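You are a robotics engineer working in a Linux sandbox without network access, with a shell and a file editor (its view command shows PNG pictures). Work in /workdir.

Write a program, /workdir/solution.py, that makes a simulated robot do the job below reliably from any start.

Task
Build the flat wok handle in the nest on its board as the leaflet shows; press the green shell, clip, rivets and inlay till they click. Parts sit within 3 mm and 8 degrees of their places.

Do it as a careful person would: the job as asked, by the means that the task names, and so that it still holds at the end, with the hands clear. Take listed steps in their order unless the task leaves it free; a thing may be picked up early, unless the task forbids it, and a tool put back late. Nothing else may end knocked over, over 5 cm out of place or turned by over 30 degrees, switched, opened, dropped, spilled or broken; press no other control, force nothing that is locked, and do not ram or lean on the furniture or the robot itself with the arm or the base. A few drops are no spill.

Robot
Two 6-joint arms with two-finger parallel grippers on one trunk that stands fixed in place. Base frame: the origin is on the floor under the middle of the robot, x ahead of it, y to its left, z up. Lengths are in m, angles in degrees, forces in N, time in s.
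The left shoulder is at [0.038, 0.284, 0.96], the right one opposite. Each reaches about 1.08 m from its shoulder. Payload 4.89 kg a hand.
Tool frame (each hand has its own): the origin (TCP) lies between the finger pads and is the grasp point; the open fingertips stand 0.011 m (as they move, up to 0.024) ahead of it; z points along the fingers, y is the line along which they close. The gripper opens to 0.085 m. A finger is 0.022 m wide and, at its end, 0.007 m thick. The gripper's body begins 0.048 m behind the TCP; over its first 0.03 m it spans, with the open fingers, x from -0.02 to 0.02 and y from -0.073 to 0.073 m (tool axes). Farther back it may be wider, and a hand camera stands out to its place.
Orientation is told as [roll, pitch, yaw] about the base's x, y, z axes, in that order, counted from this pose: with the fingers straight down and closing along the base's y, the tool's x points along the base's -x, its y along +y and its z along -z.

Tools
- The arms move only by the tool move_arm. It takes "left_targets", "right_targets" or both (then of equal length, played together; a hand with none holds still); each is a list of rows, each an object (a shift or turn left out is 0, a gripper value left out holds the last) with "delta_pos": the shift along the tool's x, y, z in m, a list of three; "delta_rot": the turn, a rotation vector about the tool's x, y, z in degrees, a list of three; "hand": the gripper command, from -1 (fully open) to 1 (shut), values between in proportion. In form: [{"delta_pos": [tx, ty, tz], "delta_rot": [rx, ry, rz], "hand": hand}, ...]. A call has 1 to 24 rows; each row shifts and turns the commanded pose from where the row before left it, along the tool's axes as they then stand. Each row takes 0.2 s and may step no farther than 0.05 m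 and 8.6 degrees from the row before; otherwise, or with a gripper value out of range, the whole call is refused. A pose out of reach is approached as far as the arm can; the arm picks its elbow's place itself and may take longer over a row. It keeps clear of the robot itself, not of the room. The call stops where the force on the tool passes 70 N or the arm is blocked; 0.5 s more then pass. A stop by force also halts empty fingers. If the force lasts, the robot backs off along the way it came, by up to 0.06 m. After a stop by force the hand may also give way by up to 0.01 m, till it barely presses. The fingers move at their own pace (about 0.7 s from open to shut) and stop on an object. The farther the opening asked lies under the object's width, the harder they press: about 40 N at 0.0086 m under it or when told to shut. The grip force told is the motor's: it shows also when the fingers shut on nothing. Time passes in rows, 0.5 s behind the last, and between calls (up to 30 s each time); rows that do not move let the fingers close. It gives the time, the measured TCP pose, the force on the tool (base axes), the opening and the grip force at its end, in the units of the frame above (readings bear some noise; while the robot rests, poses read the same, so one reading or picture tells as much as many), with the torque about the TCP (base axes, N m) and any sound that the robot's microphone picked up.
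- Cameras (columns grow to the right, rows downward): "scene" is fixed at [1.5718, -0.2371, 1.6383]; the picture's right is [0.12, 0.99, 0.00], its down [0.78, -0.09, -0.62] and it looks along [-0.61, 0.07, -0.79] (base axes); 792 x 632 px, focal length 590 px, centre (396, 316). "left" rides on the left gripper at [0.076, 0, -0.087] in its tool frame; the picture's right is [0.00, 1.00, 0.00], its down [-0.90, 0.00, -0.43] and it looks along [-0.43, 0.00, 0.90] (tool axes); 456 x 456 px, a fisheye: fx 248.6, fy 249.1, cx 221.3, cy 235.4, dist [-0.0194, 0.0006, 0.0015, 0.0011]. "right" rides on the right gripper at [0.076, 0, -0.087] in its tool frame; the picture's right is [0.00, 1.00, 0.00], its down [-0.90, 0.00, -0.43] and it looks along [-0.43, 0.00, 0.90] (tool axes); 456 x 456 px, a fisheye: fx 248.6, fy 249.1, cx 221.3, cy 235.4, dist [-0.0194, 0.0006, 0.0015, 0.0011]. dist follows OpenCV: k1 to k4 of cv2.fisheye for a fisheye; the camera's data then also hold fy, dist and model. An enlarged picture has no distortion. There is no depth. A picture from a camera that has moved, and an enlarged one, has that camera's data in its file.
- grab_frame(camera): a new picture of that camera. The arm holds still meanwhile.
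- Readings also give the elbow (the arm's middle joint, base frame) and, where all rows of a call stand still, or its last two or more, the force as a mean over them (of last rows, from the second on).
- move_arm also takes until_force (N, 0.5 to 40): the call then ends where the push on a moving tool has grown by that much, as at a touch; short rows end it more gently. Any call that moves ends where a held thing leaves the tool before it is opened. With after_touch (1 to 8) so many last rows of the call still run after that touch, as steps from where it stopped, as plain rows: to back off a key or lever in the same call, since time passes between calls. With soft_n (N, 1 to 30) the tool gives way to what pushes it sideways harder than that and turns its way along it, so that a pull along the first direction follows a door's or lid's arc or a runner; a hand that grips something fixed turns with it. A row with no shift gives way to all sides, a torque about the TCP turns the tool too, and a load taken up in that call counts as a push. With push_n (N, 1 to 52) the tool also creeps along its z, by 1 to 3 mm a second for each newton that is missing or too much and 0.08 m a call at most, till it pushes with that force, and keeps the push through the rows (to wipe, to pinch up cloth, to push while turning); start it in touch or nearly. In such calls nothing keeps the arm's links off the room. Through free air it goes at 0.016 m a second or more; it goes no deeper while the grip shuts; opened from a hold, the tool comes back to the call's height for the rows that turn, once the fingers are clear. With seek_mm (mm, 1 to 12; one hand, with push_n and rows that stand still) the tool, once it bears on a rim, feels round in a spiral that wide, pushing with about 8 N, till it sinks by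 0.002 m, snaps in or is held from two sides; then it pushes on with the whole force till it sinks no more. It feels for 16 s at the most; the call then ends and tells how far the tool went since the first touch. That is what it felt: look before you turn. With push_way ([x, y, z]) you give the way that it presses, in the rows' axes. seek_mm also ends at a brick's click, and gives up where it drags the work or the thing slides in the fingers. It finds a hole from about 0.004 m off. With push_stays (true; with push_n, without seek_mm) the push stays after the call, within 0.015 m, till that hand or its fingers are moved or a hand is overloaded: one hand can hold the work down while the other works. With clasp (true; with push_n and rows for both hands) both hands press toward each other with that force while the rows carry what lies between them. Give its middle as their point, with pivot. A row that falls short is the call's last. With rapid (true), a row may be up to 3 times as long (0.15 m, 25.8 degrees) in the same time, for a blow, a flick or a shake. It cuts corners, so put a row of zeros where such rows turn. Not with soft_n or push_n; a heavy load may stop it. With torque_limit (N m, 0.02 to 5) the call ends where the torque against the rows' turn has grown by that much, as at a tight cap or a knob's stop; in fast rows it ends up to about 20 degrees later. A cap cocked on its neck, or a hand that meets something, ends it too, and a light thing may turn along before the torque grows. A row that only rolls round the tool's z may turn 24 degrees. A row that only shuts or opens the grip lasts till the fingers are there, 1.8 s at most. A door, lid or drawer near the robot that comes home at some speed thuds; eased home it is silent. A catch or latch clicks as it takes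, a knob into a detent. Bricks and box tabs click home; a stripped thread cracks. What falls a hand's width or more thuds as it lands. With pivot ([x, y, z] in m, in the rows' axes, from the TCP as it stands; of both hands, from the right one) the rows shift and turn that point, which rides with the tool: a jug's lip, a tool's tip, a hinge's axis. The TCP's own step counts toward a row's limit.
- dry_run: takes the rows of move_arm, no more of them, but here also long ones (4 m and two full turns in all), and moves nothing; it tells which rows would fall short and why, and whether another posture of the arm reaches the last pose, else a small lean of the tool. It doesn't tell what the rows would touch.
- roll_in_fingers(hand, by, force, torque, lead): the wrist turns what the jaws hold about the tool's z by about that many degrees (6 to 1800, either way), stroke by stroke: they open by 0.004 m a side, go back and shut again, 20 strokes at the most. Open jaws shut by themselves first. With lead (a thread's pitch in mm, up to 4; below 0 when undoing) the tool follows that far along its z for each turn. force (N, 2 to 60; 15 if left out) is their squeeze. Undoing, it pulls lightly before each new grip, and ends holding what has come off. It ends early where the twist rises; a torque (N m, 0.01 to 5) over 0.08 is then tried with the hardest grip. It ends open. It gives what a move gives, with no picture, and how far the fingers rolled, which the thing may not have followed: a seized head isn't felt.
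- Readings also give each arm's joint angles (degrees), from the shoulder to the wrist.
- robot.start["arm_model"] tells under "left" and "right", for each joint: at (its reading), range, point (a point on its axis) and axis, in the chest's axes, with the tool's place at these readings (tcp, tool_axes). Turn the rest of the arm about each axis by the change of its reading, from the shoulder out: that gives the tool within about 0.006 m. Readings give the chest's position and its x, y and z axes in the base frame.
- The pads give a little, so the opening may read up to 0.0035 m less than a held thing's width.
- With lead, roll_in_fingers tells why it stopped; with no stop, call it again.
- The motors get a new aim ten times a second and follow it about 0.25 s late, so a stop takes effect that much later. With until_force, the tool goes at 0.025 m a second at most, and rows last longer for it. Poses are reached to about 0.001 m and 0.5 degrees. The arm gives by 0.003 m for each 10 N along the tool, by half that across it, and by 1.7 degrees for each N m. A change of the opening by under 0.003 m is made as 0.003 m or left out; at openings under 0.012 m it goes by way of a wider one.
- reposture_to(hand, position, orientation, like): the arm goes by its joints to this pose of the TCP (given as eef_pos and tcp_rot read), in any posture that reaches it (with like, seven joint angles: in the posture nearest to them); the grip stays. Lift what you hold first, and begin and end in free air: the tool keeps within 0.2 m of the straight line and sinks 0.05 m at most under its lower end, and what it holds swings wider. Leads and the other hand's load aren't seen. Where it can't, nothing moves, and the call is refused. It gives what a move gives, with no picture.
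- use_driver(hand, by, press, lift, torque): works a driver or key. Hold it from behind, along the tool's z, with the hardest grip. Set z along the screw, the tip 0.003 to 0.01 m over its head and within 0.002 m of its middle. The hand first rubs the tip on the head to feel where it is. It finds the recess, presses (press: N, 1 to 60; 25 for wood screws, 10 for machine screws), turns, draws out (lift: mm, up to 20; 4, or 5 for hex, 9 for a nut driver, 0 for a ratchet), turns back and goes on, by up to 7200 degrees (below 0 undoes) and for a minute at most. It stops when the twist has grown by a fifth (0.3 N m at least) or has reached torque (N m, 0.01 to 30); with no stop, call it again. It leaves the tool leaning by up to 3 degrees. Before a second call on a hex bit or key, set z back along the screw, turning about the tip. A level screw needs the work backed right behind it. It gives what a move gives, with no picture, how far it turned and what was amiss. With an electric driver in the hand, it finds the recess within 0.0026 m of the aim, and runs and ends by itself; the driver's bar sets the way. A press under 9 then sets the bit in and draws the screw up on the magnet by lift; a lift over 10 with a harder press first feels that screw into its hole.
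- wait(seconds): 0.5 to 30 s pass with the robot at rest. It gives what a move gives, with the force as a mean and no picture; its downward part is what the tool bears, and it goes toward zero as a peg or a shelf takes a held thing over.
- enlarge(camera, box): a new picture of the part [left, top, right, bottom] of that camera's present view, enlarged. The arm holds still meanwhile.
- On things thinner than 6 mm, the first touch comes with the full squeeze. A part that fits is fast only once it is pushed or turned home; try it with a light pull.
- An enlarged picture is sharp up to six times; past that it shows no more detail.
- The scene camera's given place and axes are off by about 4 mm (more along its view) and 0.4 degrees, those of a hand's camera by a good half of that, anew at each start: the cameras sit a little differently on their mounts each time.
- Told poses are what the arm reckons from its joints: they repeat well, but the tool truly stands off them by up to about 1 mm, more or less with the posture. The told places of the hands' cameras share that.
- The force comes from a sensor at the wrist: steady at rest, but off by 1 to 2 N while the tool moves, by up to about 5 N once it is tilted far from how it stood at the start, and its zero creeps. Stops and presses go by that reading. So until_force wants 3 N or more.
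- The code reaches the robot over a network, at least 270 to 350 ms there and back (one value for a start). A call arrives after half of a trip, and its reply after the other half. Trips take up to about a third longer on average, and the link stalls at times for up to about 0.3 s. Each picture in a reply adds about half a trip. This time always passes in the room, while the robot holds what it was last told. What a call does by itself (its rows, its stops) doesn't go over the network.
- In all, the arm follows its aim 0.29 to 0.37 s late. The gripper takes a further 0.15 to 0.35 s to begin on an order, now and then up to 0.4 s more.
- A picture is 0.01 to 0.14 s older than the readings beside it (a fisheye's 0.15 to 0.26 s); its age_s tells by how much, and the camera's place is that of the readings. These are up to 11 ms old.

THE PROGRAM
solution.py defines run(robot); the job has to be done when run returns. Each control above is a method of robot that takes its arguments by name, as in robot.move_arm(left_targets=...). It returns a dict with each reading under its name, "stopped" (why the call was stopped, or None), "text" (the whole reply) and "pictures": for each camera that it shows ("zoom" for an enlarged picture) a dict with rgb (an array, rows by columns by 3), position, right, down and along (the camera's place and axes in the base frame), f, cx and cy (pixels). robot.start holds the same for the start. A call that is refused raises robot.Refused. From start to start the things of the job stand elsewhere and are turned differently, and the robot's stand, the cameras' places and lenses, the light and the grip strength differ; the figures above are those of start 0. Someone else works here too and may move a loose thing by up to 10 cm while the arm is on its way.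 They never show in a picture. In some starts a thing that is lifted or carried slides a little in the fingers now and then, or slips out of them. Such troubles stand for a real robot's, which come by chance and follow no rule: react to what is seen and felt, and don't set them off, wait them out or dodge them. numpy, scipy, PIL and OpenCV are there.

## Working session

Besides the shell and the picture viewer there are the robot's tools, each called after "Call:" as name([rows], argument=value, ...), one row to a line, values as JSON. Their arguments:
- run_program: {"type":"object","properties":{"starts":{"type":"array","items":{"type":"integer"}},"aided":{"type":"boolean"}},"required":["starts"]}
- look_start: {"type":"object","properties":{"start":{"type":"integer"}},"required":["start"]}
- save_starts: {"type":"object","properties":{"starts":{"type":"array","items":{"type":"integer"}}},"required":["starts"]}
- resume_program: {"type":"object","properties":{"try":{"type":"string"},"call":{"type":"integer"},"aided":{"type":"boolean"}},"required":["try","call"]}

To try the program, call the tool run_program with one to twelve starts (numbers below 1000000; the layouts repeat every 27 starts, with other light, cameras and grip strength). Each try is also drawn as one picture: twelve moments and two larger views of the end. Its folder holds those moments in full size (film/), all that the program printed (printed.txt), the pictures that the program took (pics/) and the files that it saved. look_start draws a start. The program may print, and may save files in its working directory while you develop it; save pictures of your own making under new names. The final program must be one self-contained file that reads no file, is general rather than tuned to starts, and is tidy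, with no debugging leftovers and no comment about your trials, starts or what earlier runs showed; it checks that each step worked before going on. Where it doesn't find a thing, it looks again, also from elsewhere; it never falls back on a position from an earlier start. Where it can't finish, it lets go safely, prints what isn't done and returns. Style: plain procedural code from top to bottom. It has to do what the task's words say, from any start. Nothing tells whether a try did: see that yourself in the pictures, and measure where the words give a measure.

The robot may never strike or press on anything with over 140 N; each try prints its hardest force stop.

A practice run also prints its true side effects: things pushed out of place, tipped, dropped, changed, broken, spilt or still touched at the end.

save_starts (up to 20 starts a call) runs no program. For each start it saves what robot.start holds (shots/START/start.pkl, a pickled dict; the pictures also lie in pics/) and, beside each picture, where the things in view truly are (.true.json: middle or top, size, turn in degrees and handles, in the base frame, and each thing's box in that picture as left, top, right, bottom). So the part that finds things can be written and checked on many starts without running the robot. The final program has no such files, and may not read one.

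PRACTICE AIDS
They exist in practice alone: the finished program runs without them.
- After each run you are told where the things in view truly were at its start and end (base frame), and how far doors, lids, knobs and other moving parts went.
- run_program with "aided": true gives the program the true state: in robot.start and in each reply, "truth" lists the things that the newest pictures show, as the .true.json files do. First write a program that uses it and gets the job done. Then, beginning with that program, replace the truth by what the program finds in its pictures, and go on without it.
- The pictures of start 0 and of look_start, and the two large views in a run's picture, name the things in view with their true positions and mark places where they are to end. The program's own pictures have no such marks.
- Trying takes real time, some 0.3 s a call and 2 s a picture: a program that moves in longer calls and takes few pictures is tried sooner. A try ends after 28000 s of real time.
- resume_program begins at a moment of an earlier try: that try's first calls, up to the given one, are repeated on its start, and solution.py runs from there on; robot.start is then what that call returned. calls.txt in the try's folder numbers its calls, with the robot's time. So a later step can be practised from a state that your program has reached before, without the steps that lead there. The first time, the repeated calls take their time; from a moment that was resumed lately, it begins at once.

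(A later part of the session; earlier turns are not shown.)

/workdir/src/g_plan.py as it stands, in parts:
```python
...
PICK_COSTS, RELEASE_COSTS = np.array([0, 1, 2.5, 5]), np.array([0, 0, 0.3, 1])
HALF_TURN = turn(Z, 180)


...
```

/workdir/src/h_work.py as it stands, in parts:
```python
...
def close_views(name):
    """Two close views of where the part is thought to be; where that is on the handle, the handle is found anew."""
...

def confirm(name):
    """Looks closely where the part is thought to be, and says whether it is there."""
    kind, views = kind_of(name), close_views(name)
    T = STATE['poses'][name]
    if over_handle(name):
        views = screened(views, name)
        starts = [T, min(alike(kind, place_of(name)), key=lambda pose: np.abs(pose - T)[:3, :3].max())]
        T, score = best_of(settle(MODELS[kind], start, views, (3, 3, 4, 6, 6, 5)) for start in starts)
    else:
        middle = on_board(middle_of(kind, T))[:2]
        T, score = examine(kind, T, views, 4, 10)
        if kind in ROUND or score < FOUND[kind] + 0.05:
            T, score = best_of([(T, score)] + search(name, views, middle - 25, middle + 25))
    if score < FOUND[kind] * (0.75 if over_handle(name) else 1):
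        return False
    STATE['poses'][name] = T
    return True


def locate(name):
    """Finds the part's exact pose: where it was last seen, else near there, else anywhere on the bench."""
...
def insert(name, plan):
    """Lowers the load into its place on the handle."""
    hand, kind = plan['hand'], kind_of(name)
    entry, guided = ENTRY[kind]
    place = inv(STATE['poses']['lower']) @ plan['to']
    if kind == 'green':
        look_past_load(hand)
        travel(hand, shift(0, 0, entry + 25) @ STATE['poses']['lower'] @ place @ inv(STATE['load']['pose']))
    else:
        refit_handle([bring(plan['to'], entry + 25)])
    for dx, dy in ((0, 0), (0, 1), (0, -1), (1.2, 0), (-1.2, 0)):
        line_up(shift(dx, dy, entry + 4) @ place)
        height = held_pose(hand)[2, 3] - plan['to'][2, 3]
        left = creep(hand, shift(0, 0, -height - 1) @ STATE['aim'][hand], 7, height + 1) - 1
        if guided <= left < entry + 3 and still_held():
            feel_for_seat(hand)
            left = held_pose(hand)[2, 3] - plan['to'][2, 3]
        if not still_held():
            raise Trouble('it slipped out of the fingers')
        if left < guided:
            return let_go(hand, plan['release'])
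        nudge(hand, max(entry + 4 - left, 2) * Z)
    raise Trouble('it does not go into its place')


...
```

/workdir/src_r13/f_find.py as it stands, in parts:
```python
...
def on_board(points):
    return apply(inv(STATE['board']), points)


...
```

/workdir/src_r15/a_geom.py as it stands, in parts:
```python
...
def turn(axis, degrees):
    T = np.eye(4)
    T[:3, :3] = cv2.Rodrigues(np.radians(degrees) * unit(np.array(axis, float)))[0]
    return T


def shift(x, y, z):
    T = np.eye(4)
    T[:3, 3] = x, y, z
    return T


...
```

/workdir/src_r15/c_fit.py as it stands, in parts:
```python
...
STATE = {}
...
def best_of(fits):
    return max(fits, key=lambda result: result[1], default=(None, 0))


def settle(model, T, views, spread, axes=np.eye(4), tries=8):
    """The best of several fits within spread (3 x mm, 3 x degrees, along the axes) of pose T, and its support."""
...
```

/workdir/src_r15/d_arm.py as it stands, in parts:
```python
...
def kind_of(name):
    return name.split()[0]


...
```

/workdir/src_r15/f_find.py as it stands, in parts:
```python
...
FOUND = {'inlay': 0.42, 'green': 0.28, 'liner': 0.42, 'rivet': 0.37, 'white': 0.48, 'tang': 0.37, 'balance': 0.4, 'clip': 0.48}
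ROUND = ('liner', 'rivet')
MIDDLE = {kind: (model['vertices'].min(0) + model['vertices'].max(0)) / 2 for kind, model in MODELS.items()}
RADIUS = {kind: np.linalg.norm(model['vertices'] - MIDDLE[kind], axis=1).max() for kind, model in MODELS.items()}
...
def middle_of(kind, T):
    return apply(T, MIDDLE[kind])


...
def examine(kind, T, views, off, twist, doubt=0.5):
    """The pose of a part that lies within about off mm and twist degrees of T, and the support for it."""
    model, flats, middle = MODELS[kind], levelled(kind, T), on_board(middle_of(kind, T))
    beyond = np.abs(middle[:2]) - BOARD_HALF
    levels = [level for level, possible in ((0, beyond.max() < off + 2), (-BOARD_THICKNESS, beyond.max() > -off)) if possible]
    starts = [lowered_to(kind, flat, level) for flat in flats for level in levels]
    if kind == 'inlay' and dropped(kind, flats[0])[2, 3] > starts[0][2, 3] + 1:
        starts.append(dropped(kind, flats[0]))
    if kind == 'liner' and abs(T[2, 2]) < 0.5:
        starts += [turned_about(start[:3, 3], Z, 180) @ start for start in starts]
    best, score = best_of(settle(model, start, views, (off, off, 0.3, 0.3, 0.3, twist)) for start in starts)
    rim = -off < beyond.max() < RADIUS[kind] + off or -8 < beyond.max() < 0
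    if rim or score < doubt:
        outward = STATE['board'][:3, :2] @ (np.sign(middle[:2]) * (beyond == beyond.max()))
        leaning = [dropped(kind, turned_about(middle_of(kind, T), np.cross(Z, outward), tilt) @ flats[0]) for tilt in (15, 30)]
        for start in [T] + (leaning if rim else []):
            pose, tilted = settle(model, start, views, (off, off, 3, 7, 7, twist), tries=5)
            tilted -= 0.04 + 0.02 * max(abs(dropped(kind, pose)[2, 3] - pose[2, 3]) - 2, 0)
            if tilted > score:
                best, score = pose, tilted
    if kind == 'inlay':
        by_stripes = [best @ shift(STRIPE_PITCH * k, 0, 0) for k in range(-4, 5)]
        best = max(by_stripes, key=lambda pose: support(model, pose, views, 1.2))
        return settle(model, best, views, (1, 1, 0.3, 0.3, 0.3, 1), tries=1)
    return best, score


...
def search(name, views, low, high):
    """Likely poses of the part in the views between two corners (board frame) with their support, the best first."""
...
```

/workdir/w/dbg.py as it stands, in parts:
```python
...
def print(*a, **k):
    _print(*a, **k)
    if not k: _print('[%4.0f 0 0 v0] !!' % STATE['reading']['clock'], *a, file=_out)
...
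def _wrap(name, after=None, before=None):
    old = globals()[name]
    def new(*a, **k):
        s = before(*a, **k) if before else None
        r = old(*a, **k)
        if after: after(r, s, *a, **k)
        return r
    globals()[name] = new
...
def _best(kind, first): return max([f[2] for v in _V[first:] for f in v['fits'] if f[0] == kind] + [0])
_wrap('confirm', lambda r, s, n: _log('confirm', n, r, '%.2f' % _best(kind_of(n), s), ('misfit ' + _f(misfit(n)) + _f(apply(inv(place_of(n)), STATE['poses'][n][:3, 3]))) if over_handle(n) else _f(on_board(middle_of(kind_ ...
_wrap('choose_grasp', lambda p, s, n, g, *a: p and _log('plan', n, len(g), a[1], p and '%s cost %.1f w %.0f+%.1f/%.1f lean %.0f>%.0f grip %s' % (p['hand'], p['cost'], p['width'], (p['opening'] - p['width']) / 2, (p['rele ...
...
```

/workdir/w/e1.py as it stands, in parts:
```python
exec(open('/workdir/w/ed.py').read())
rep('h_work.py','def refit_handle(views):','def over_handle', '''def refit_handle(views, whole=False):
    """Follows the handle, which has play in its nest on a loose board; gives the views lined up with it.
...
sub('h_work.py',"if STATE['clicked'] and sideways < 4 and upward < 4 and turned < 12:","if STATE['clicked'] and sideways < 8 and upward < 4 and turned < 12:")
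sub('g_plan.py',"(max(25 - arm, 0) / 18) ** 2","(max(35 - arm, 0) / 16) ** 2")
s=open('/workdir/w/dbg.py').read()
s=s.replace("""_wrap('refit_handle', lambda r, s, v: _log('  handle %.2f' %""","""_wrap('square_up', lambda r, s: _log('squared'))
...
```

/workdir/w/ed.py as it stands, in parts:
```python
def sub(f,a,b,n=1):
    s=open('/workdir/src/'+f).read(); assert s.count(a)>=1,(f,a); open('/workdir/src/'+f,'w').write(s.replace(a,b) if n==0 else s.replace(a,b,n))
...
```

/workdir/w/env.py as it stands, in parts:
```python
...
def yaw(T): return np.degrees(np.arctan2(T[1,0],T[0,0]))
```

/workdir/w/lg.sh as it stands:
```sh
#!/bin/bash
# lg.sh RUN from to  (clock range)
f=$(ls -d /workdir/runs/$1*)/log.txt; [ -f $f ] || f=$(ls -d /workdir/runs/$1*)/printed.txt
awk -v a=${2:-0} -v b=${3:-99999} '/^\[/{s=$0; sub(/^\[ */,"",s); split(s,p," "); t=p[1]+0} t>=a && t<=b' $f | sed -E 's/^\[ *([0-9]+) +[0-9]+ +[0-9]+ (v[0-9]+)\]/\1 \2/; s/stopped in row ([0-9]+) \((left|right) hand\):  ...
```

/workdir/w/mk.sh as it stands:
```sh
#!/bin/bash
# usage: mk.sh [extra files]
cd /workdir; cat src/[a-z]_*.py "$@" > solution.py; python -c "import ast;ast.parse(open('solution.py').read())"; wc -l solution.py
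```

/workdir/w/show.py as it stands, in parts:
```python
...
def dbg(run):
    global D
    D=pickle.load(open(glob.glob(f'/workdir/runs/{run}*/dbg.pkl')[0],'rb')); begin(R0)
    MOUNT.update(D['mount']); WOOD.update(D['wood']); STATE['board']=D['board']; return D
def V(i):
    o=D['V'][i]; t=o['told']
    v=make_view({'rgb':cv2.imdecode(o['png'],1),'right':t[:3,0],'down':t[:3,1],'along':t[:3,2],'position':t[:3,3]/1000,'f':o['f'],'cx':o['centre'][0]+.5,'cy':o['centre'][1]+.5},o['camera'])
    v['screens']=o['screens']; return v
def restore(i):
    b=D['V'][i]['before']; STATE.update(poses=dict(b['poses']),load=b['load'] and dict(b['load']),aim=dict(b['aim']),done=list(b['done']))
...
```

Call:
run_program(starts=[93,95,96,97,98,99,100,102,103])

```text
start 93: the program ran to its end; ended at 910 s after 429 calls; force stops 0; side effects: none; picture: runs/016_start93/film.png
truly, at the start (base frame, m): bracket tang middle [0.603, -0.076, 0.772], turned -127.0 degrees; white heat block middle [0.554, 0.077, 0.765], turned -122.0 degrees; balance block middle [0.514, 0.161, 0.766], turned -67.0 degrees; brass hole liner middle [0.594, 0.181, 0.769], turned -172.0 degrees; green upper shell middle [0.813, -0.101, 0.767], turned -32.0 degrees; steel neck clip middle [0.447, 0.03, 0.76], turned -135.0 degrees; black push rivet middle [0.634, -0.119, 0.765], turned -42.0 degrees; black push rivet middle [0.706, -0.001, 0.765], turned 55.0 degrees; red grip inlay middle [0.502, 0.05, 0.771], turned -45.0 degrees; speckled wok middle [0.805, 0.308, 0.794], turned -29.0 degrees; screwdriver middle [0.788, 0.332, 0.773], turned 51.0 degrees; wok handle middle [0.602, 0.447, 0.759], turned -39.0 degrees; patterned rag middle [0.886, 0.148, 0.752], its own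 corners [[0.848, 0.091, 0.755], [0.827, 0.12, 0.753], [0.921, 0.202, 0.753], [0.943, 0.173, 0.755]], 41% lying open; ring-handled wok middle [0.565, 0.658, 0.825], turned -23.0 degrees; black lower shell middle [0.732, -0.145, 0.766], turned -45.0 degrees; speckled riveted wok middle [0.58, 0.648, 0.806], turned -21.0 degrees
truly, at the end (base frame, m): bracket tang middle [0.689, -0.099, 0.776], turned -45.0 degrees; white heat block middle [0.698, -0.108, 0.772], turned 135.0 degrees; balance block middle [0.737, -0.149, 0.77], turned 134.0 degrees; brass hole liner middle [0.78, -0.19, 0.773], turned 138.0 degrees; green upper shell middle [0.733, -0.144, 0.776], turned -45.0 degrees; steel neck clip middle [0.679, -0.089, 0.774], turned -46.0 degrees; black push rivet middle [0.688, -0.098, 0.782], turned -4.0 degrees; black push rivet middle [0.707, -0.117, 0.782], turned 50.0 degrees; red grip inlay middle [0.742, -0.153, 0.786], turned -45.0 degrees; wok handle middle [0.602, 0.447, 0.759], turned -39.0 degrees; ring-handled wok middle [0.565, 0.658, 0.825], turned -23.0 degrees; speckled riveted wok middle [0.58, 0.648, 0.806], turned -21.0 degrees
truly, parts that move: tie rod end cap slides from 0 (shut) to 80 (open) mm: -0 at the start, -0 to -0 on the way, -0 at the end
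The green upper shell: it is no longer where it was seen.
The green upper shell: it does not go into its place.
done 9

start 95: the program ran to its end; ended at 709 s after 379 calls; force stops 0; side effects: none; picture: runs/016_start95/film.png
truly, at the start (base frame, m): bracket tang middle [0.785, 0.028, 0.772], turned -45.0 degrees; white heat block middle [0.671, 0.147, 0.765], turned -66.0 degrees; balance block middle [0.643, -0.066, 0.766], turned 146.0 degrees; brass hole liner middle [0.747, -0.066, 0.769], turned -109.0 degrees; green upper shell middle [0.912, -0.106, 0.767], turned -45.0 degrees; steel neck clip middle [0.886, -0.155, 0.764], turned 72.0 degrees; black push rivet middle [0.82, -0.099, 0.765], turned -137.0 degrees; black push rivet middle [0.747, 0.082, 0.765], turned -169.0 degrees; red grip inlay middle [0.608, 0.014, 0.771], turned -45.0 degrees; black lower shell middle [0.838, -0.18, 0.766], turned -45.0 degrees; wok handle middle [0.708, 0.412, 0.759], turned -39.0 degrees; handle parts board middle [0.781, -0.06, 0.759], turned -45.0 degrees
truly, at the end (base frame, m): bracket tang middle [0.794, -0.135, 0.776], turned -45.0 degrees; white heat block middle [0.803, -0.144, 0.772], turned 134.0 degrees; balance block middle [0.843, -0.186, 0.77], turned 134.0 degrees; brass hole liner middle [0.885, -0.228, 0.773], turned -13.0 degrees; green upper shell middle [0.839, -0.18, 0.776], turned -46.0 degrees; steel neck clip middle [0.785, -0.125, 0.774], turned -45.0 degrees; black push rivet middle [0.794, -0.134, 0.782], turned -16.0 degrees; black push rivet middle [0.812, -0.153, 0.782], turned -120.0 degrees; red grip inlay middle [0.848, -0.19, 0.786], turned 134.0 degrees; ring-handled wok middle [0.671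, 0.623, 0.825], turned -23.0 degrees; wok handle middle [0.708, 0.412, 0.759], turned -39.0 degrees; speckled riveted wok middle [0.686, 0.613, 0.806], turned -21.0 degrees
truly, parts that move: tie rod end cap slides from 0 (shut) to 80 (open) mm: -0 at the start, -0 to -0 on the way, -0 at the end
The white heat block: it is no longer where it was seen.
done 9

start 96: the program ran to its end; ended at 663 s after 350 calls; force stops 0; side effects: none; picture: runs/016_start96/film.png
truly, at the start (base frame, m): bracket tang middle [0.65, 0.098, 0.772], turned 109.0 degrees; white heat block middle [0.786, 0.062, 0.765], turned 180.0 degrees; balance block middle [0.495, 0.17, 0.762], turned 6.0 degrees; brass hole liner middle [0.827, -0.112, 0.769], turned -133.0 degrees; green upper shell middle [0.9, -0.09, 0.767], turned -47.0 degrees; steel neck clip middle [0.593, 0.24, 0.764], turned 141.0 degrees; black push rivet middle [0.71, 0.036, 0.765], turned -96.0 degrees; black push rivet middle [0.5, 0.039, 0.755], turned 70.0 degrees; red grip inlay middle [0.537, 0.085, 0.771], turned -45.0 degrees; black lower shell middle [0.767, -0.11, 0.766], turned -45.0 degrees; handle parts board middle [0.711, 0.011, 0.759], turned -45.0 degrees; wok handle middle [0.638, 0.482, 0.759], turned -39.0 degrees; speckled wok middle [0.841, 0.343, 0.794], turned -29.0 degrees; screwdriver middle [0.823, 0.367, 0.773], turned 51.0 degrees
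truly, at the end (base frame, m): bracket tang middle [0.723, -0.064, 0.776], turned -45.0 degrees; balance block middle [0.774, -0.114, 0.77], turned -44.0 degrees; brass hole liner middle [0.815, -0.156, 0.773], turned 143.0 degrees; green upper shell middle [0.768, -0.11, 0.776], turned -45.0 degrees; steel neck clip middle [0.714, -0.055, 0.774], turned -45.0 degrees; black push rivet middle [0.741, -0.083, 0.782], turned 127.0 degrees; black push rivet middle [0.723, -0.064, 0.782], turned -51.0 degrees; red grip inlay middle [0.777, -0.119, 0.786], turned 135.0 degrees; wok handle middle [0.638, 0.482, 0.759], turned -39.0 degrees; ring-handled wok middle [0.6, 0.693, 0.825], turned -23.0 degrees; speckled riveted wok middle [0.616, 0.683, 0.806], turned -21.0 degrees
truly, parts that move: tie rod end cap slides from 0 (shut) to 80 (open) mm: -0 at the start, -0 to -0 on the way, -0 at the end
done 9

start 97: the program ran to its end; ended at 722 s after 369 calls; force stops 0; side effects: none; picture: runs/016_start97/film.png
truly, at the start (base frame, m): bracket tang middle [0.747, 0.143, 0.772], turned -133.0 degrees; white heat block middle [0.673, 0.205, 0.765], turned 136.0 degrees; balance block middle [0.808, 0.047, 0.766], turned -33.0 degrees; brass hole liner middle [0.704, 0.278, 0.769], turned -32.0 degrees; green upper shell middle [0.948, 0.0, 0.767], turned -45.0 degrees; steel neck clip middle [0.73, 0.011, 0.764], turned -134.0 degrees; black push rivet middle [0.783, -0.071, 0.765], turned 90.0 degrees; black push rivet middle [0.759, 0.213, 0.765], turned -135.0 degrees; red grip inlay middle [0.643, 0.12, 0.771], turned -45.0 degrees; wok handle middle [0.744, 0.518, 0.759], turned -39.0 degrees; black lower shell middle [0.873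, -0.074, 0.766], turned -45.0 degrees; handle parts board middle [0.817, 0.046, 0.759], turned -45.0 degrees; speckled wok middle [0.947, 0.378, 0.794], turned -29.0 degrees
truly, at the end (base frame, m): bracket tang middle [0.827, -0.03, 0.776], turned -45.0 degrees; white heat block middle [0.837, -0.038, 0.772], turned 135.0 degrees; brass hole liner middle [0.919, -0.121, 0.773], turned -137.0 degrees; green upper shell middle [0.873, -0.074, 0.776], turned -45.0 degrees; steel neck clip middle [0.818, -0.02, 0.774], turned -45.0 degrees; black push rivet middle [0.846, -0.047, 0.782], turned 124.0 degrees; black push rivet middle [0.828, -0.029, 0.782], turned -75.0 degrees; red grip inlay middle [0.882, -0.084, 0.786], turned 135.0 degrees
truly, parts that move: tie rod end cap slides from 0 (shut) to 80 (open) mm: -0 at the start, -0 to -0 on the way, -0 at the end
The first rivet: the fingers did not get hold of it.
done 9

start 98: the program ran to its end; ended at 833 s after 425 calls; force stops 0; side effects: none; picture: runs/016_start98/film.png
truly, at the start (base frame, m): bracket tang middle [0.794, 0.012, 0.772], turned -133.0 degrees; white heat block middle [0.722, 0.121, 0.765], turned -109.0 degrees; balance block middle [0.716, 0.015, 0.766], turned -128.0 degrees; brass hole liner middle [0.774, -0.174, 0.769], turned 175.0 degrees; green upper shell middle [0.945, -0.114, 0.767], turned -139.0 degrees; steel neck clip middle [0.862, -0.062, 0.764], turned -64.0 degrees; black push rivet middle [0.924, -0.202, 0.765], turned 52.0 degrees; black push rivet middle [0.992, -0.164, 0.765], turned 100.0 degrees; red grip inlay middle [0.643, -0.021, 0.771], turned -45.0 degrees; black lower shell middle [0.873, -0.216, 0.766], turned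 -45.0 degrees; handle parts board middle [0.817, -0.095, 0.759], turned -45.0 degrees
truly, at the end (base frame, m): bracket tang middle [0.829, -0.17, 0.776], turned -45.0 degrees; white heat block middle [0.838, -0.179, 0.772], turned 135.0 degrees; balance block middle [0.879, -0.221, 0.77], turned 134.0 degrees; brass hole liner middle [0.921, -0.262, 0.773], turned -50.0 degrees; green upper shell middle [0.874, -0.215, 0.776], turned -46.0 degrees; steel neck clip middle [0.82, -0.16, 0.774], turned -46.0 degrees; black push rivet middle [0.847, -0.188, 0.782], turned -144.0 degrees; black push rivet middle [0.829, -0.17, 0.782], turned -178.0 degrees; red grip inlay middle [0.883, -0.225, 0.786], turned -46.0 degrees; ring-handled wok middle [0.706, 0.587, 0.825], turned -23.0 degrees
truly, parts that move: tie rod end cap slides from 0 (shut) to 80 (open) mm: -0 at the start, -0 to -0 on the way, -0 at the end
The second rivet: the fingers did not get hold of it.
done 9

start 99: the program ran to its end; ended at 723 s after 369 calls; force stops 0; side effects: none; picture: runs/016_start99/film.png
truly, at the start (base frame, m): bracket tang middle [0.769, 0.047, 0.772], turned 170.0 degrees; white heat block middle [0.734, 0.118, 0.765], turned 43.0 degrees; balance block middle [0.686, -0.117, 0.766], turned -133.0 degrees; brass hole liner middle [0.828, -0.078, 0.769], turned 118.0 degrees; green upper shell middle [0.92, -0.142, 0.767], turned 134.0 degrees; steel neck clip middle [0.763, -0.167, 0.764], turned -57.0 degrees; black push rivet middle [0.967, -0.11, 0.765], turned -161.0 degrees; black push rivet middle [0.691, -0.012, 0.765], turned 118.0 degrees; red grip inlay middle [0.643, -0.021, 0.771], turned -45.0 degrees; wok handle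 middle [0.744, 0.377, 0.759], turned -39.0 degrees
truly, at the end (base frame, m): bracket tang middle [0.83, -0.17, 0.776], turned -44.0 degrees; white heat block middle [0.839, -0.179, 0.772], turned -45.0 degrees; balance block middle [0.88, -0.22, 0.77], turned 135.0 degrees; brass hole liner middle [0.922, -0.261, 0.773], turned 94.0 degrees; green upper shell middle [0.875, -0.215, 0.776], turned -45.0 degrees; steel neck clip middle [0.821, -0.16, 0.774], turned -45.0 degrees; black push rivet middle [0.83, -0.169, 0.782], turned 175.0 degrees; black push rivet middle [0.848, -0.188, 0.782], turned -85.0 degrees; red grip inlay middle [0.884, -0.224, 0.786], turned -45.0 degrees
truly, parts that move: tie rod end cap slides from 0 (shut) to 80 (open) mm: -0 at the start, -0 to -0 on the way, -0 at the end
done 9

start 100: the program ran to its end; ended at 741 s after 373 calls; force stops 0; side effects: none; picture: runs/016_start100/film.png
truly, at the start (base frame, m): bracket tang middle [0.804, 0.004, 0.772], turned 29.0 degrees; white heat block middle [0.675, 0.096, 0.765], turned 40.0 degrees; balance block middle [0.928, -0.032, 0.762], turned 50.0 degrees; brass hole liner middle [0.685, 0.183, 0.769], turned 129.0 degrees; green upper shell middle [0.912, -0.106, 0.767], turned -45.0 degrees; steel neck clip middle [0.559, 0.002, 0.764], turned -143.0 degrees; black push rivet middle [0.641, -0.03, 0.765], turned -124.0 degrees; black push rivet middle [0.75, -0.07, 0.765], turned -100.0 degrees; red grip inlay middle [0.608, 0.014, 0.771], turned -45.0 degrees; wok handle middle [0.708, 0.412, 0.759], turned -39.0 degrees; black lower shell middle [0.838, -0.18, 0.766], turned -45.0 degrees; handle parts board middle [0.781, -0.06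, 0.759], turned -45.0 degrees; speckled wok middle [0.911, 0.272, 0.794], turned -29.0 degrees; screwdriver middle [0.894, 0.297, 0.773], turned 51.0 degrees
truly, at the end (base frame, m): bracket tang middle [0.793, -0.137, 0.776], turned -44.0 degrees; white heat block middle [0.802, -0.146, 0.772], turned -45.0 degrees; brass hole liner middle [0.886, -0.227, 0.773], turned 82.0 degrees; green upper shell middle [0.838, -0.181, 0.776], turned -45.0 degrees; steel neck clip middle [0.784, -0.127, 0.774], turned -45.0 degrees; black push rivet middle [0.793, -0.136, 0.782], turned -121.0 degrees; black push rivet middle [0.811, -0.154, 0.782], turned 43.0 degrees; red grip inlay middle [0.848, -0.19, 0.786], turned -45.0 degrees; ring-handled wok middle [0.671, 0.623, 0.825], turned -23.0 degrees; wok handle middle [0.708, 0.412, 0.759], turned -39.0 degrees; speckled riveted wok middle [0.687, 0.612, 0.806], turned -21.0 degrees
truly, parts that move: tie rod end cap slides from 0 (shut) to 80 (open) mm: -0 at the start, -0 to -0 on the way, -0 at the end
done 9

start 102: the program ran to its end; ended at 761 s after 376 calls; force stops 0; side effects: none; picture: runs/016_start102/film.png
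truly, at the start (base frame, m): bracket tang middle [0.623, 0.169, 0.772], turned 108.0 degrees; white heat block middle [0.67, 0.243, 0.765], turned 62.0 degrees; balance block middle [0.639, -0.016, 0.762], turned 134.0 degrees; brass hole liner middle [0.75, 0.059, 0.769], turned -87.0 degrees; green upper shell middle [0.867, 0.023, 0.767], turned 139.0 degrees; steel neck clip middle [0.571, 0.23, 0.76], turned -173.0 degrees; black push rivet middle [0.722, 0.223, 0.765], turned -173.0 degrees; black push rivet middle [0.799, 0.111, 0.765], turned -125.0 degrees; red grip inlay middle [0.573, 0.12, 0.771], turned -45.0 degrees; wok handle middle [0.673, 0.518, 0.759], turned -39.0 degrees; speckled wok middle [0.876, 0.379, 0.794], turned -29.0 degrees; black lower shell middle [0.803, -0.074, 0.766], turned -45.0 degrees; screwdriver middle [0.858, 0.403, 0.773], turned 51.0 degrees; ring-handled wok middle [0.635, 0.729, 0.825], turned -23.0 degrees; speckled riveted wok middle [0.651, 0.719, 0.806], turned -21.0 degrees; handle parts board middle [0.746, 0.046, 0.759], turned -45.0 degrees
truly, at the end (base frame, m): bracket tang middle [0.758, -0.029, 0.776], turned -45.0 degrees; white heat block middle [0.767, -0.038, 0.772], turned -45.0 degrees; balance block middle [0.808, -0.078, 0.77], turned 135.0 degrees; brass hole liner middle [0.85, -0.12, 0.773], turned 134.0 degrees; green upper shell middle [0.803, -0.074, 0.776], turned -45.0 degrees; steel neck clip middle [0.749, -0.019, 0.774], turned -44.0 degrees; black push rivet middle [0.758, -0.029, 0.782], turned -76.0 degrees; black push rivet middle [0.776, -0.047, 0.782], turned 180.0 degrees; red grip inlay middle [0.812, -0.083, 0.786], turned 135.0 degrees; wok handle middle [0.673, 0.518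, 0.759], turned -39.0 degrees
truly, parts that move: tie rod end cap slides from 0 (shut) to 80 (open) mm: -0 at the start, -0 to -0 on the way, -0 at the end
done 9

start 103: the program ran to its end; ended at 717 s after 368 calls; force stops 0; side effects: none; picture: runs/016_start103/film.png
truly, at the start (base frame, m): bracket tang middle [0.813, 0.09, 0.772], turned -27.0 degrees; white heat block middle [0.716, 0.165, 0.765], turned -48.0 degrees; balance block middle [0.623, 0.172, 0.766], turned 37.0 degrees; brass hole liner middle [0.718, -0.081, 0.769], turned -131.0 degrees; green upper shell middle [0.923, -0.098, 0.767], turned 134.0 degrees; steel neck clip middle [0.659, -0.042, 0.76], turned -153.0 degrees; black push rivet middle [0.583, 0.026, 0.755], turned -114.0 degrees; black push rivet middle [0.707, 0.038, 0.765], turned 98.0 degrees; red grip inlay middle [0.608, 0.085, 0.771], turned -45.0 degrees; screw middle [0.771, 0.403, 0.818], turned 61.0 degrees; screw middle [0.785, 0.415, 0.806], turned 70.0 degrees; screw middle [0.788, 0.432, 0.818], turned 60.0 degrees; handle parts board middle [0.781, 0.011, 0.759], turned -45.0 degrees; wok handle middle [0.708, 0.482, 0.759], turned -39.0 degrees; black lower shell middle [0.838, -0.11, 0.766], turned -45.0 degrees
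truly, at the end (base frame, m): bracket tang middle [0.793, -0.064, 0.776], turned -44.0 degrees; white heat block middle [0.802, -0.073, 0.772], turned -44.0 degrees; balance block middle [0.844, -0.114, 0.77], turned -45.0 degrees; brass hole liner middle [0.885, -0.155, 0.773], turned 148.0 degrees; green upper shell middle [0.838, -0.109, 0.776], turned -45.0 degrees; steel neck clip middle [0.784, -0.055, 0.774], turned -45.0 degrees; black push rivet middle [0.793, -0.064, 0.782], turned 146.0 degrees; black push rivet middle [0.811, -0.082, 0.782], turned -168.0 degrees; red grip inlay middle [0.847, -0.118, 0.786], turned 135.0 degrees; wok handle middle [0.708, 0.482, 0.759], turned -39.0 degrees
truly, parts that move: tie rod end cap slides from 0 (shut) to 80 (open) mm: -0 at the start, -0 to -0 on the way, -0 at the end
done 9
```

```bash
cd /workdir; for d in runs/016*; do echo $d snaps $(grep -c "heard: snap" $d/log.txt) other: $(grep -o "heard: [a-z, ]*" $d/log.txt | grep -v "heard: snap$" | tr '\n' ' ') presses $(grep -c "\] press" $d/log.txt) seeks $(grep -c "seek moved" $d/log.txt) slid $(grep -c SLID $d/log.txt) $(grep -o "[a-z ]*leant[a-z ]*" $d/log.txt); done; grep -h "push_n': [23]" runs/016*/log.txt | sed -E 's/.*F //' | tr '\n' ' '; echo; W=140 w/lg.sh 016_start93 270 520
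```

```text
runs/016_start100 snaps 5 other: presses 5 seeks 2 slid 0
runs/016_start102 snaps 5 other: presses 5 seeks 2 slid 1
runs/016_start103 snaps 5 other: presses 5 seeks 0 slid 0
runs/016_start93 snaps 5 other: presses 5 seeks 5 slid 0
runs/016_start95 snaps 5 other: presses 5 seeks 0 slid 0
runs/016_start96 snaps 5 other: presses 5 seeks 0 slid 0
runs/016_start97 snaps 5 other: presses 5 seeks 0 slid 0
runs/016_start98 snaps 5 other: presses 5 seeks 0 slid 0
runs/016_start99 snaps 5 other: presses 5 seeks 1 slid 2
(0.7 -0.5 24.0) (2.6 1.8 19.7) (-0.1 0.7 25.4) (1.3 -0.3 22.0) (-1.5 0.7 23.9) (-3.5 0.3 24.6) (-3.1 -0.6 23.1) (-3.0 -0.6 31.0) (-0.6 -0.3 20.0) (-1.6 -2.6 25.2) (0.2 -0.5 25.1) (-0.8 -0.7 23.8) (-1.3 -2.1 24.0) (-2.3 -2.8 27.0) (0.3 -0.1 24.6) (-2.6 -0.2 24.8) (-2.0 -0.3 23.8) (-3.3 -2.2 24.8) (-3.2 -2.2 25.8) (-1.6 -0.2 24.8) (-1.8 0.6 24.0) (-0.8 -0.2 25.6) (-2.1 0.5 24.1) (-1.2 2.0 22.8) (0.0 0.4 24.8) (-4.0 0.0 25.2) (-3.9 0.1 25.3) (-3.0 -0.8 24.6) (-2.0 0.7 25.7) (-3.5 -1.9 25.3) (-1.0 -0.2 24.7) (2.4 1.6 20.3) (-0.8 1.2 24.5) (-4.6 -0.6 28.7) (-0.1 -0.6 25.3) (-4.0 1.1 24.3) (-2.5 1.2 25.7) (-1.9 0.3 26.5) (0.9 1.0 21.5) (-0.3 1.4 23.5) (-1.5 1.4 24.8) (-3.7 0.1 23.6) (-3.9 1.2 24.4) (-3.3 0.7 28.5) (-3.6 -1.0 25.1) 
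275 v60   whole   handle 0.39 (0 0.2) 0.24
275 v60    handle 0.56 (-0.2 -0.3) 0.12
275 v60 confirm liner True 0.53 misfit (0.6 0.7 1.8)(0.1 0.5 0.7)
275 v60 DONE liner
284 v62 confirm green True 0.45 (152.3 43.0 8.0) tilt 0
284 v62 plan green 1 0 right cost 0.8 w 36+7.0/7.0 lean 0>0 grip (0 0 24.6)
291 v0 !! The green upper shell: it is no longer where it was seen.
299 v65 confirm green True 0.35 (128.1 49.3 7.8) tilt 0
299 v65 plan green 1 0 right cost 0.8 w 36+7.0/7.0 lean 0>0 grip (0 0 24.6)
313 v66   creep left 0 F (-0.6 0.1 -0.4) gap 50.0
316 v66   picked gap 36.0 seen 0.40 off (-0.3 -0.1 0)
323 v67   whole   handle 0.42 (0.1 -0.9) 0.12
327 v68   load (3.8 3.9) moved (-0.3 0 0.1) (0 -0.3 0) 
331 v68     > touch[] F (-0.6 0.5 0.8)
331 v68   creep left 10.4 F (-0.6 0.5 0.8) gap 36.0
348 v68     > {'push_n': 9, 'seek_mm': 3} None ['the right tool went since the first touch: [0.0027, 001, 002]'] F (-0.7 1.4 6.1)
348 v68   seek moved (2.7 1.1 -2.4) 
351 v69   load (3.8 3.6) moved (-0.3 0 0.1) (0 1.9 0.1) 
353 v70   load (3.7 4.1) moved (1.0 0 0) (0 0.8 0) 
355 v71   load (3.9 3.6) moved (-0.3 0 0.1) (0 2.1 0.1) 
360 v71     > touch[] F (0.6 0.3 1.0)
360 v71   creep left 9.1 F (0.6 0.3 1.0) gap 36.0
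378 v71     > {'push_n': 9, 'seek_mm': 3} None ['the right tool went since the first touch: [0.0017, 0018, 001]'] F (-4.1 -0.3 7.1)
378 v71   seek moved (-0.4 1.9 -1.3) 
380 v72   load (3.4 4.0) moved (0.8 0 0) (0 2.2 0) 
382 v73   load (3.9 3.7) moved (1.2 0 0) (0 2.6 0) 
387 v73     > touch[] F (-0.1 -0.2 1.5)
387 v73   creep left 10.2 F (-0.1 -0.2 1.5) gap 36.0
405 v73     > {'push_n': 9, 'seek_mm': 3} None ['the right tool went since the first touch: [0.0008, 0043, 0021]'] F (-1.4 -1.7 8.0)
405 v73   seek moved (-2.7 3.5 -2.2) 
408 v74   load (3.7 3.8) moved (-0.5 0 0.1) (0.0 3.3 0.1) 
410 v75   load (4.0 4.2) moved (-0.4 0 0.1) (0 3.6 0.1) 
413 v75     > touch[] F (0.1 0.1 0.9)
413 v75   creep left 8.8 F (0.1 0.1 0.9) gap 36.0
431 v75     > {'push_n': 9, 'seek_mm': 3} None ['the right tool went since the first touch: [0.001, 0028, 0009]'] F (2.9 1.5 7.1)
431 v75   seek moved (2.6 -0.9 -1.0) 
434 v76   load (3.4 3.9) moved (0.7 0 0) (0.0 3.6 0) 
436 v77   load (3.6 3.7) moved (-0.5 0 0.1) (0 4.4 0) 
438 v78   load (3.4 3.9) moved (0.8 0 0) (0.0 3.4 0) 
443 v78     > touch[] F (0.0 0.3 0.6)
443 v78   creep left 8.1 F (0.0 0.3 0.6) gap 36.0
461 v78     > {'push_n': 9, 'seek_mm': 3} None ['the right tool went since the first touch: [001, 0022, 0]'] F (2.9 -0.6 6.6)
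461 v78   seek moved (0.9 -2.1 -0.2) 
462 v0 !! The green upper shell: it does not go into its place.
471 v78     > touch[] F (0.1 0.4 -0.8)
471 v78   creep left 12.7 F (0.1 0.4 -0.8) gap 36.0
484 v90 survey {'lower': '(125.8 -45.2 0)', 'tang': '(62.8 -45.6 4.7)', 'white': '(74.8 -46.0 14.0)', 'balance': '(132.9 -45.6 10.5)', 'line
508 v92 confirm green True 0.43 (103.4 41.5 7.8) tilt 0
508 v92 plan green 1 0 right cost 0.8 w 36+7.0/7.0 lean 0>0 grip (0 0 24.6)
```

```bash
cd /workdir; python w/show.py 016_start93 61-68,90,91,92,93 400
```

```text
(no output)
```

View /workdir/w/a.png

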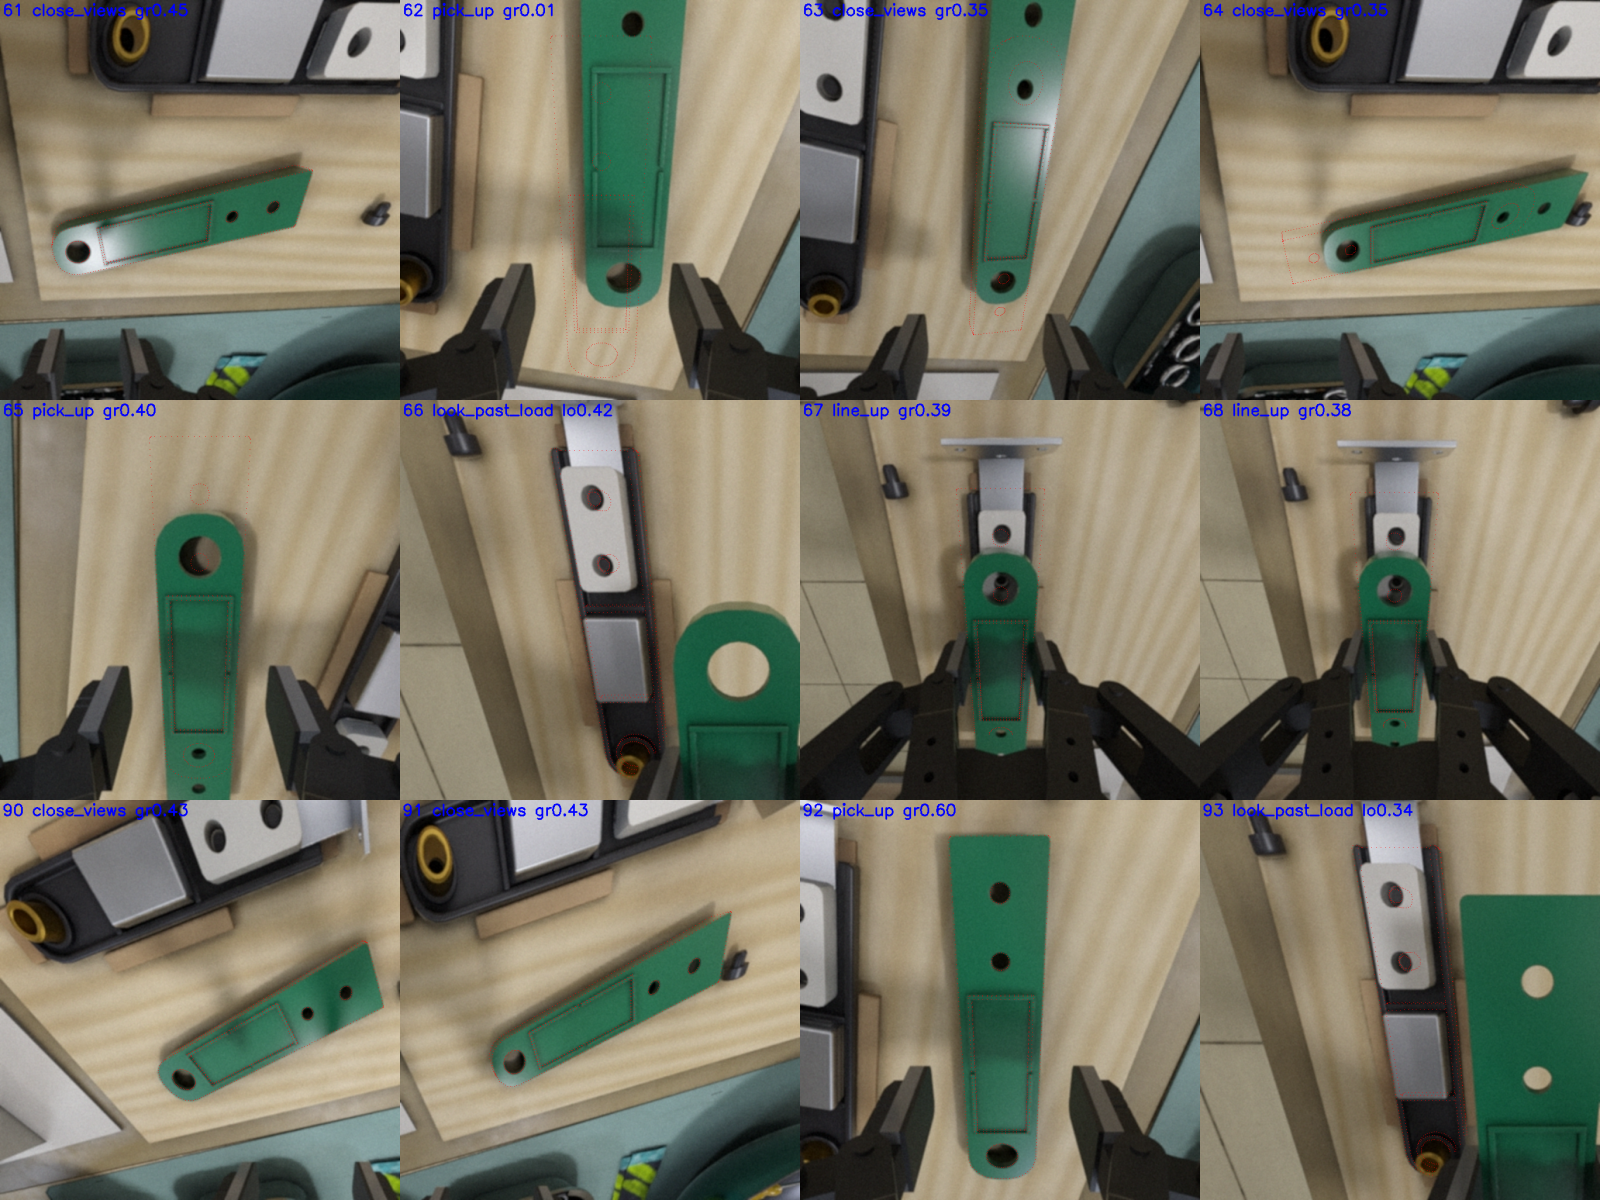

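```bash
cd /workdir; for r in 97 98; do grep -B7 -A4 "did not get hold" runs/016_start$r/log.txt | cut -c1-150| sed -E 's/^\[ *([0-9]+) +[0-9]+ +[0-9]+ (v[0-9]+)\]/\1 \2/'; done; for r in 99 100 102; do echo == $r; grep -B7 -A7 "seek moved" runs/016_start$r/log.txt | grep -v "until_force" | cut -c1-150| sed -E 's/^\[ *([0-9]+) +[0-9]+ +[0-9]+ (v[0-9]+)\]/\1 \2/'; done
```

```text
425 v81   whole   handle 0.43 (0.2 -0.2) 0.00
425 v81    handle 0.38 (0.6 0.2) 0.05
425 v81 confirm clip True 0.75 misfit (0.5 -0.8 2.1)(-0.4 0.3 -0.8)
425 v81 DONE clip
433 v83 confirm rivet 1 True 0.56 (-163.7 76.7 6.6) tilt 94
433 v83 plan rivet 1 16 0 right cost 1.5 w 12+7.0/7.0 lean 19>7 grip (-2.2 -0.0 22.7)
454 v84   creep left 0.0 F (0.8 0.9 0.9) gap 26.1
456 v0 !! The first rivet: the fingers did not get hold of it.
464 v86 confirm rivet 1 True 0.65 (-172.0 76.6 6.4) tilt 94
464 v86 plan rivet 1 16 0 right cost 1.7 w 12+7.0/7.0 lean 19>7 grip (2.2 0.0 22.7)
478 v87   creep left 0.0 F (0.5 1.2 0.8) gap 26.1
481 v87   picked gap 12.1 seen 0.75 off (0.0 -0.1 0.1)
571 v106   whole   handle 0.44 (0.2 -0.1) 0.05
571 v106    handle 0.52 (1.0 -0.1) -0.04
571 v106 confirm rivet 1 True 0.50 misfit (1.2 1.6 1.7)(-1.1 -0.6 1.6)
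571 v106 DONE rivet 1
578 v108 confirm rivet 2 True 0.62 (147.1 0.8 6.6) tilt 94
578 v108 plan rivet 2 16 0 right cost 1.0 w 12+7.0/7.0 lean 1>27 grip (-7.9 0.0 20.7)
597 v109   creep left 0.0 F (0.1 0.2 -0.3) gap 26.0
598 v0 !! The second rivet: the fingers did not get hold of it.
605 v111 confirm rivet 2 False 0.00 (147.4 -0.2 6.4) tilt 94
626 v115 confirm rivet 2 True 0.65 (160.7 103.2 6.6) tilt 94
626 v115 plan rivet 2 32 0 right cost 7.2 w 15+7.0/7.0 lean 25>6 grip (-7.0 0.7 21.9)
665 v116   creep left 0.0 F (-0.8 1.1 0.7) gap 28.8
== 99
617 v110   load (4.3 5.6) moved (0.5 0.1 -3.6) (0.0 -0.1 0.1) SLID
617 v110    handle 0.69 (-0.7 -0.6) -0.16
620 v111   load (5.1 5.3) moved (0.1 -0.0 -0.0) (0.0 -0.0 0.0) 
620 v111    handle 0.67 (0.4 -0.2) -0.33
625 v111   creep left 9.8 F (2.0 2.9 3.9) gap 12.9
629 v111     > {'push_n': 9, 'seek_mm': 3} stopped in row 2 (right hand): it sank and bears again, or i ['the right tool went since the fi
629 v111   seek moved (0.1 0.2 -5.9) 
638 v115   whole   handle 0.60 (-0.5 1.2) 0.90
638 v115    handle 0.71 (-0.2 0.0) -0.12
638 v115 confirm rivet 2 True 0.48 misfit (0.2 1.9 1.4)(0.1 -0.1 1.9)
648 v115   creep left 4.1 F (-0.2 0.8 2.3) gap 0.0
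650 v115     > {'push_n': 24} None ['heard: snap'] F (-3.3 0.7 28.5)
652 v115 press rivet 2 True
== 100
517 v94   load (4.6 5.1) moved (-0.2 0.0 -0.0) (0.0 -0.0 0.0) 
517 v94    handle 0.54 (-0.4 -0.1) 0.01
520 v95   load (4.6 4.7) moved (-0.1 -0.0 0.0) (-0.0 -0.0 0.0) 
520 v95    handle 0.55 (0.7 -0.2) 0.03
524 v95   creep left 7.7 F (2.0 -1.3 0.4) gap 12.3
531 v95     > {'push_n': 9, 'seek_mm': 3} stopped in row 2 (right hand): it sank and bears again, or i ['the right tool went since the fir
531 v95   seek moved (-3.4 -0.4 -5.8) 
541 v99   whole   handle 0.58 (-0.7 0.6) 0.13
541 v99    handle 0.61 (0.1 -0.1) 0.03
541 v99 confirm rivet 1 True 0.53 misfit (0.5 1.4 0.7)(-0.5 -0.0 1.4)
552 v99   creep left 4.9 F (1.3 0.2 -0.2) gap 0.0
554 v99     > {'push_n': 24} None ['heard: snap'] F (-0.1 0.7 25.4)
556 v99 press rivet 1 True
--
632 v112   load (4.4 5.2) moved (-1.0 -0.1 -0.0) (-0.0 0.0 -0.0) 
632 v112    handle 0.62 (-0.7 -0.4) -0.40
634 v113   load (4.5 5.2) moved (-1.0 -0.1 -0.0) (-0.0 0.0 -0.0) 
634 v113    handle 0.63 (0.3 -0.5) -0.25
639 v113   creep left 7.2 F (2.1 -1.5 0.3) gap 12.3
643 v113     > {'push_n': 9, 'seek_mm': 3} stopped in row 2 (right hand): it sank and bears again, or i ['the right tool went since the fi
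643 v113   seek moved (-0.5 0.1 -5.8) 
653 v117   whole   handle 0.57 (0.6 1.6) 1.46
653 v117    handle 0.69 (-0.2 -0.2) -0.10
653 v117 confirm rivet 2 True 0.50 misfit (0.5 1.7 1.9)(-0.2 -0.5 1.7)
663 v117   creep left 4.7 F (1.2 0.2 0.5) gap 0.0
666 v117     > {'push_n': 24} None ['heard: snap'] F (1.3 -0.3 22.0)
667 v117 press rivet 2 True
== 102
170 v36   load (7.3 8.2) moved (0.8 -0.1 1.8) (0.0 0.1 -0.2) SLID
170 v36    handle 0.52 (0.8 -1.5) -0.45
173 v37   load (8.3 8.3) moved (-0.0 0.0 -0.0) (0.0 0.0 -0.0) 
173 v37    handle 0.61 (0.4 -0.6) -0.23
178 v37   creep left 9.7 F (-0.5 -0.1 0.9) gap 22.8
183 v37     > {'push_n': 9, 'seek_mm': 3} stopped in row 2 (right hand): it sank and bears again, or i ['the right tool went since the fir
183 v37   seek moved (-2.6 -0.1 -7.3) 
190 v41   whole   handle 0.49 (-1.2 2.0) 0.57
190 v41    handle 0.47 (-0.6 -0.2) -0.20
190 v41 confirm white True 0.72 misfit (1.7 0.7 0.6)(-0.1 -1.7 0.7)
190 v41 DONE white
198 v43 confirm balance True 0.61 (-30.8 -119.6 3.3) tilt 29
198 v43 plan balance 2 0 right cost 6.3 w 27+7.0/7.0 lean 29>0 grip (-0.0 0.0 25.3)
209 v44   creep left 0.0 F (-2.4 -2.0 0.3) gap 40.3
--
534 v94   load (4.8 5.5) moved (-0.1 -0.0 -0.0) (-0.0 -0.0 -0.0) 
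534 v94    handle 0.54 (0.1 -0.2) 0.03
537 v95   load (4.5 4.7) moved (-0.0 0.0 -0.0) (0.0 -0.0 0.0) 
537 v95    handle 0.57 (-0.0 -0.1) 0.01
542 v95   creep left 8.3 F (-0.8 -0.2 -2.6) gap 12.5
545 v95     > {'push_n': 9, 'seek_mm': 3} stopped in row 2 (right hand): it sank and bears again, or i ['the right tool went since the fir
545 v95   seek moved (-0.1 0.2 -5.9) 
555 v99   whole   handle 0.49 (0.7 0.2) 0.02
555 v99    handle 0.50 (0.9 0.1) -0.00
555 v99 confirm rivet 1 True 0.52 misfit (0.7 1.4 1.3)(-0.6 -0.1 1.4)
565 v99   creep left 5.4 F (-0.6 -0.3 1.2) gap 0.0
568 v99     > {'push_n': 24} None ['heard: snap'] F (-3.0 -0.6 31.0)
569 v99 press rivet 1 True
```

```bash
cd /workdir; cat > w/e2.py <<'EOF'
exec(open('/workdir/w/ed.py').read())
sub('f_find.py',"""    if kind == 'inlay':
        by_stripes""","""    if kind == 'green':
        ends_swapped = [best @ shift(x, 0, 0) @ HALF_TURN for x in (0, 26)]
        return best_of([(best, score)] + [settle(model, pose, views, (2, 2, 0.3, 0.3, 0.3, 1), tries=2)
                                          for pose in ends_swapped])
    if kind == 'inlay':
        by_stripes""")
sub('h_work.py','''def confirm(name):
    """Looks closely where the part is thought to be, and says whether it is there."""
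    kind, views = kind_of(name), close_views(name)
    T = STATE['poses'][name]
''','''def confirm(name, again=True):
    """Looks closely where the part is thought to be, and says whether it is there; one that is well off is looked at again."""
    kind, views = kind_of(name), close_views(name)
    T = expected = STATE['poses'][name]
''')
sub('h_work.py',"""    STATE['poses'][name] = T
    return True
""","""    STATE['poses'][name] = T
    if again and np.linalg.norm(middle_of(kind, T) - middle_of(kind, expected)) > 12:
        return confirm(name, False)
    return True
""")
sub('g_plan.py',"HALF_TURN = turn(Z, 180)\n","")
sub('f_find.py',"ROUND = ('liner', 'rivet')\n","ROUND, HALF_TURN = ('liner', 'rivet'), turn(Z, 180)\n")
s=open('/workdir/w/dbg.py').read()
s=s.replace("_wrap('confirm', lambda r, s, n: _log","_wrap('confirm', lambda r, s, n, *a: _log").replace("lambda n: len(_V))","lambda n, *a: len(_V))")
open('/workdir/w/dbg.py','w').write(s)
EOF
python w/e2.py; cat > w/t14.py <<'EOF'
exec(open('/workdir/w/show.py').read().split("if __name__")[0])
dbg('016_start93'); restore(63); vs=[V(63),V(64)]; T=STATE['poses']['green']; m=on_board(middle_of('green',T))[:2]
r=examine('green',T,vs,4,10); print(on_board(r[0][:3,3]),r[1])
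for T,s in search('green',vs,m-25,m+25): print(on_board(T[:3,3]),yaw(T),s)
EOF
python w/t14.py; grep -l "left the tool" runs/*/log.txt; awk 'length>120' src/*.py | wc -l
```

```text
[151.46  50.85   0.05] 0.13269201599863087
[102.69  43.78   0.13] -32.99955369264958 0.4897475269083097
[116.26  46.76   0.06] -33.02801897219566 0.33218111750926915
runs/015_start59/log.txt
45
```

```bash
cd /workdir; w/mk.sh w/dbg.py; cat > w/sum.sh <<'EOF'
#!/bin/bash
for d in /workdir/runs/$1*; do f=$d/log.txt; echo $(basename $d) $(tail -1 $f | grep -o "done [0-9]*") snaps $(grep -c "heard: snap" $f) $(grep -o "heard: [a-z, ]*" $f | grep -v "heard: snap$" | tr '\n' ' ') presses $(grep -c "\] press" $f) seeks $(grep -c "seek moved" $f) slid $(grep -c SLID $f) lost $(grep -c "left the tool" $f) drag $(grep -c DRAG $f) $(grep -o "[a-z ]*leant[a-z ]*" $f); done
EOF
chmod +x w/sum.sh; df -h /workdir | tail -1
```

```text
1893 solution.py
/dev/vda        252G  4.1G   78G   6% /
```

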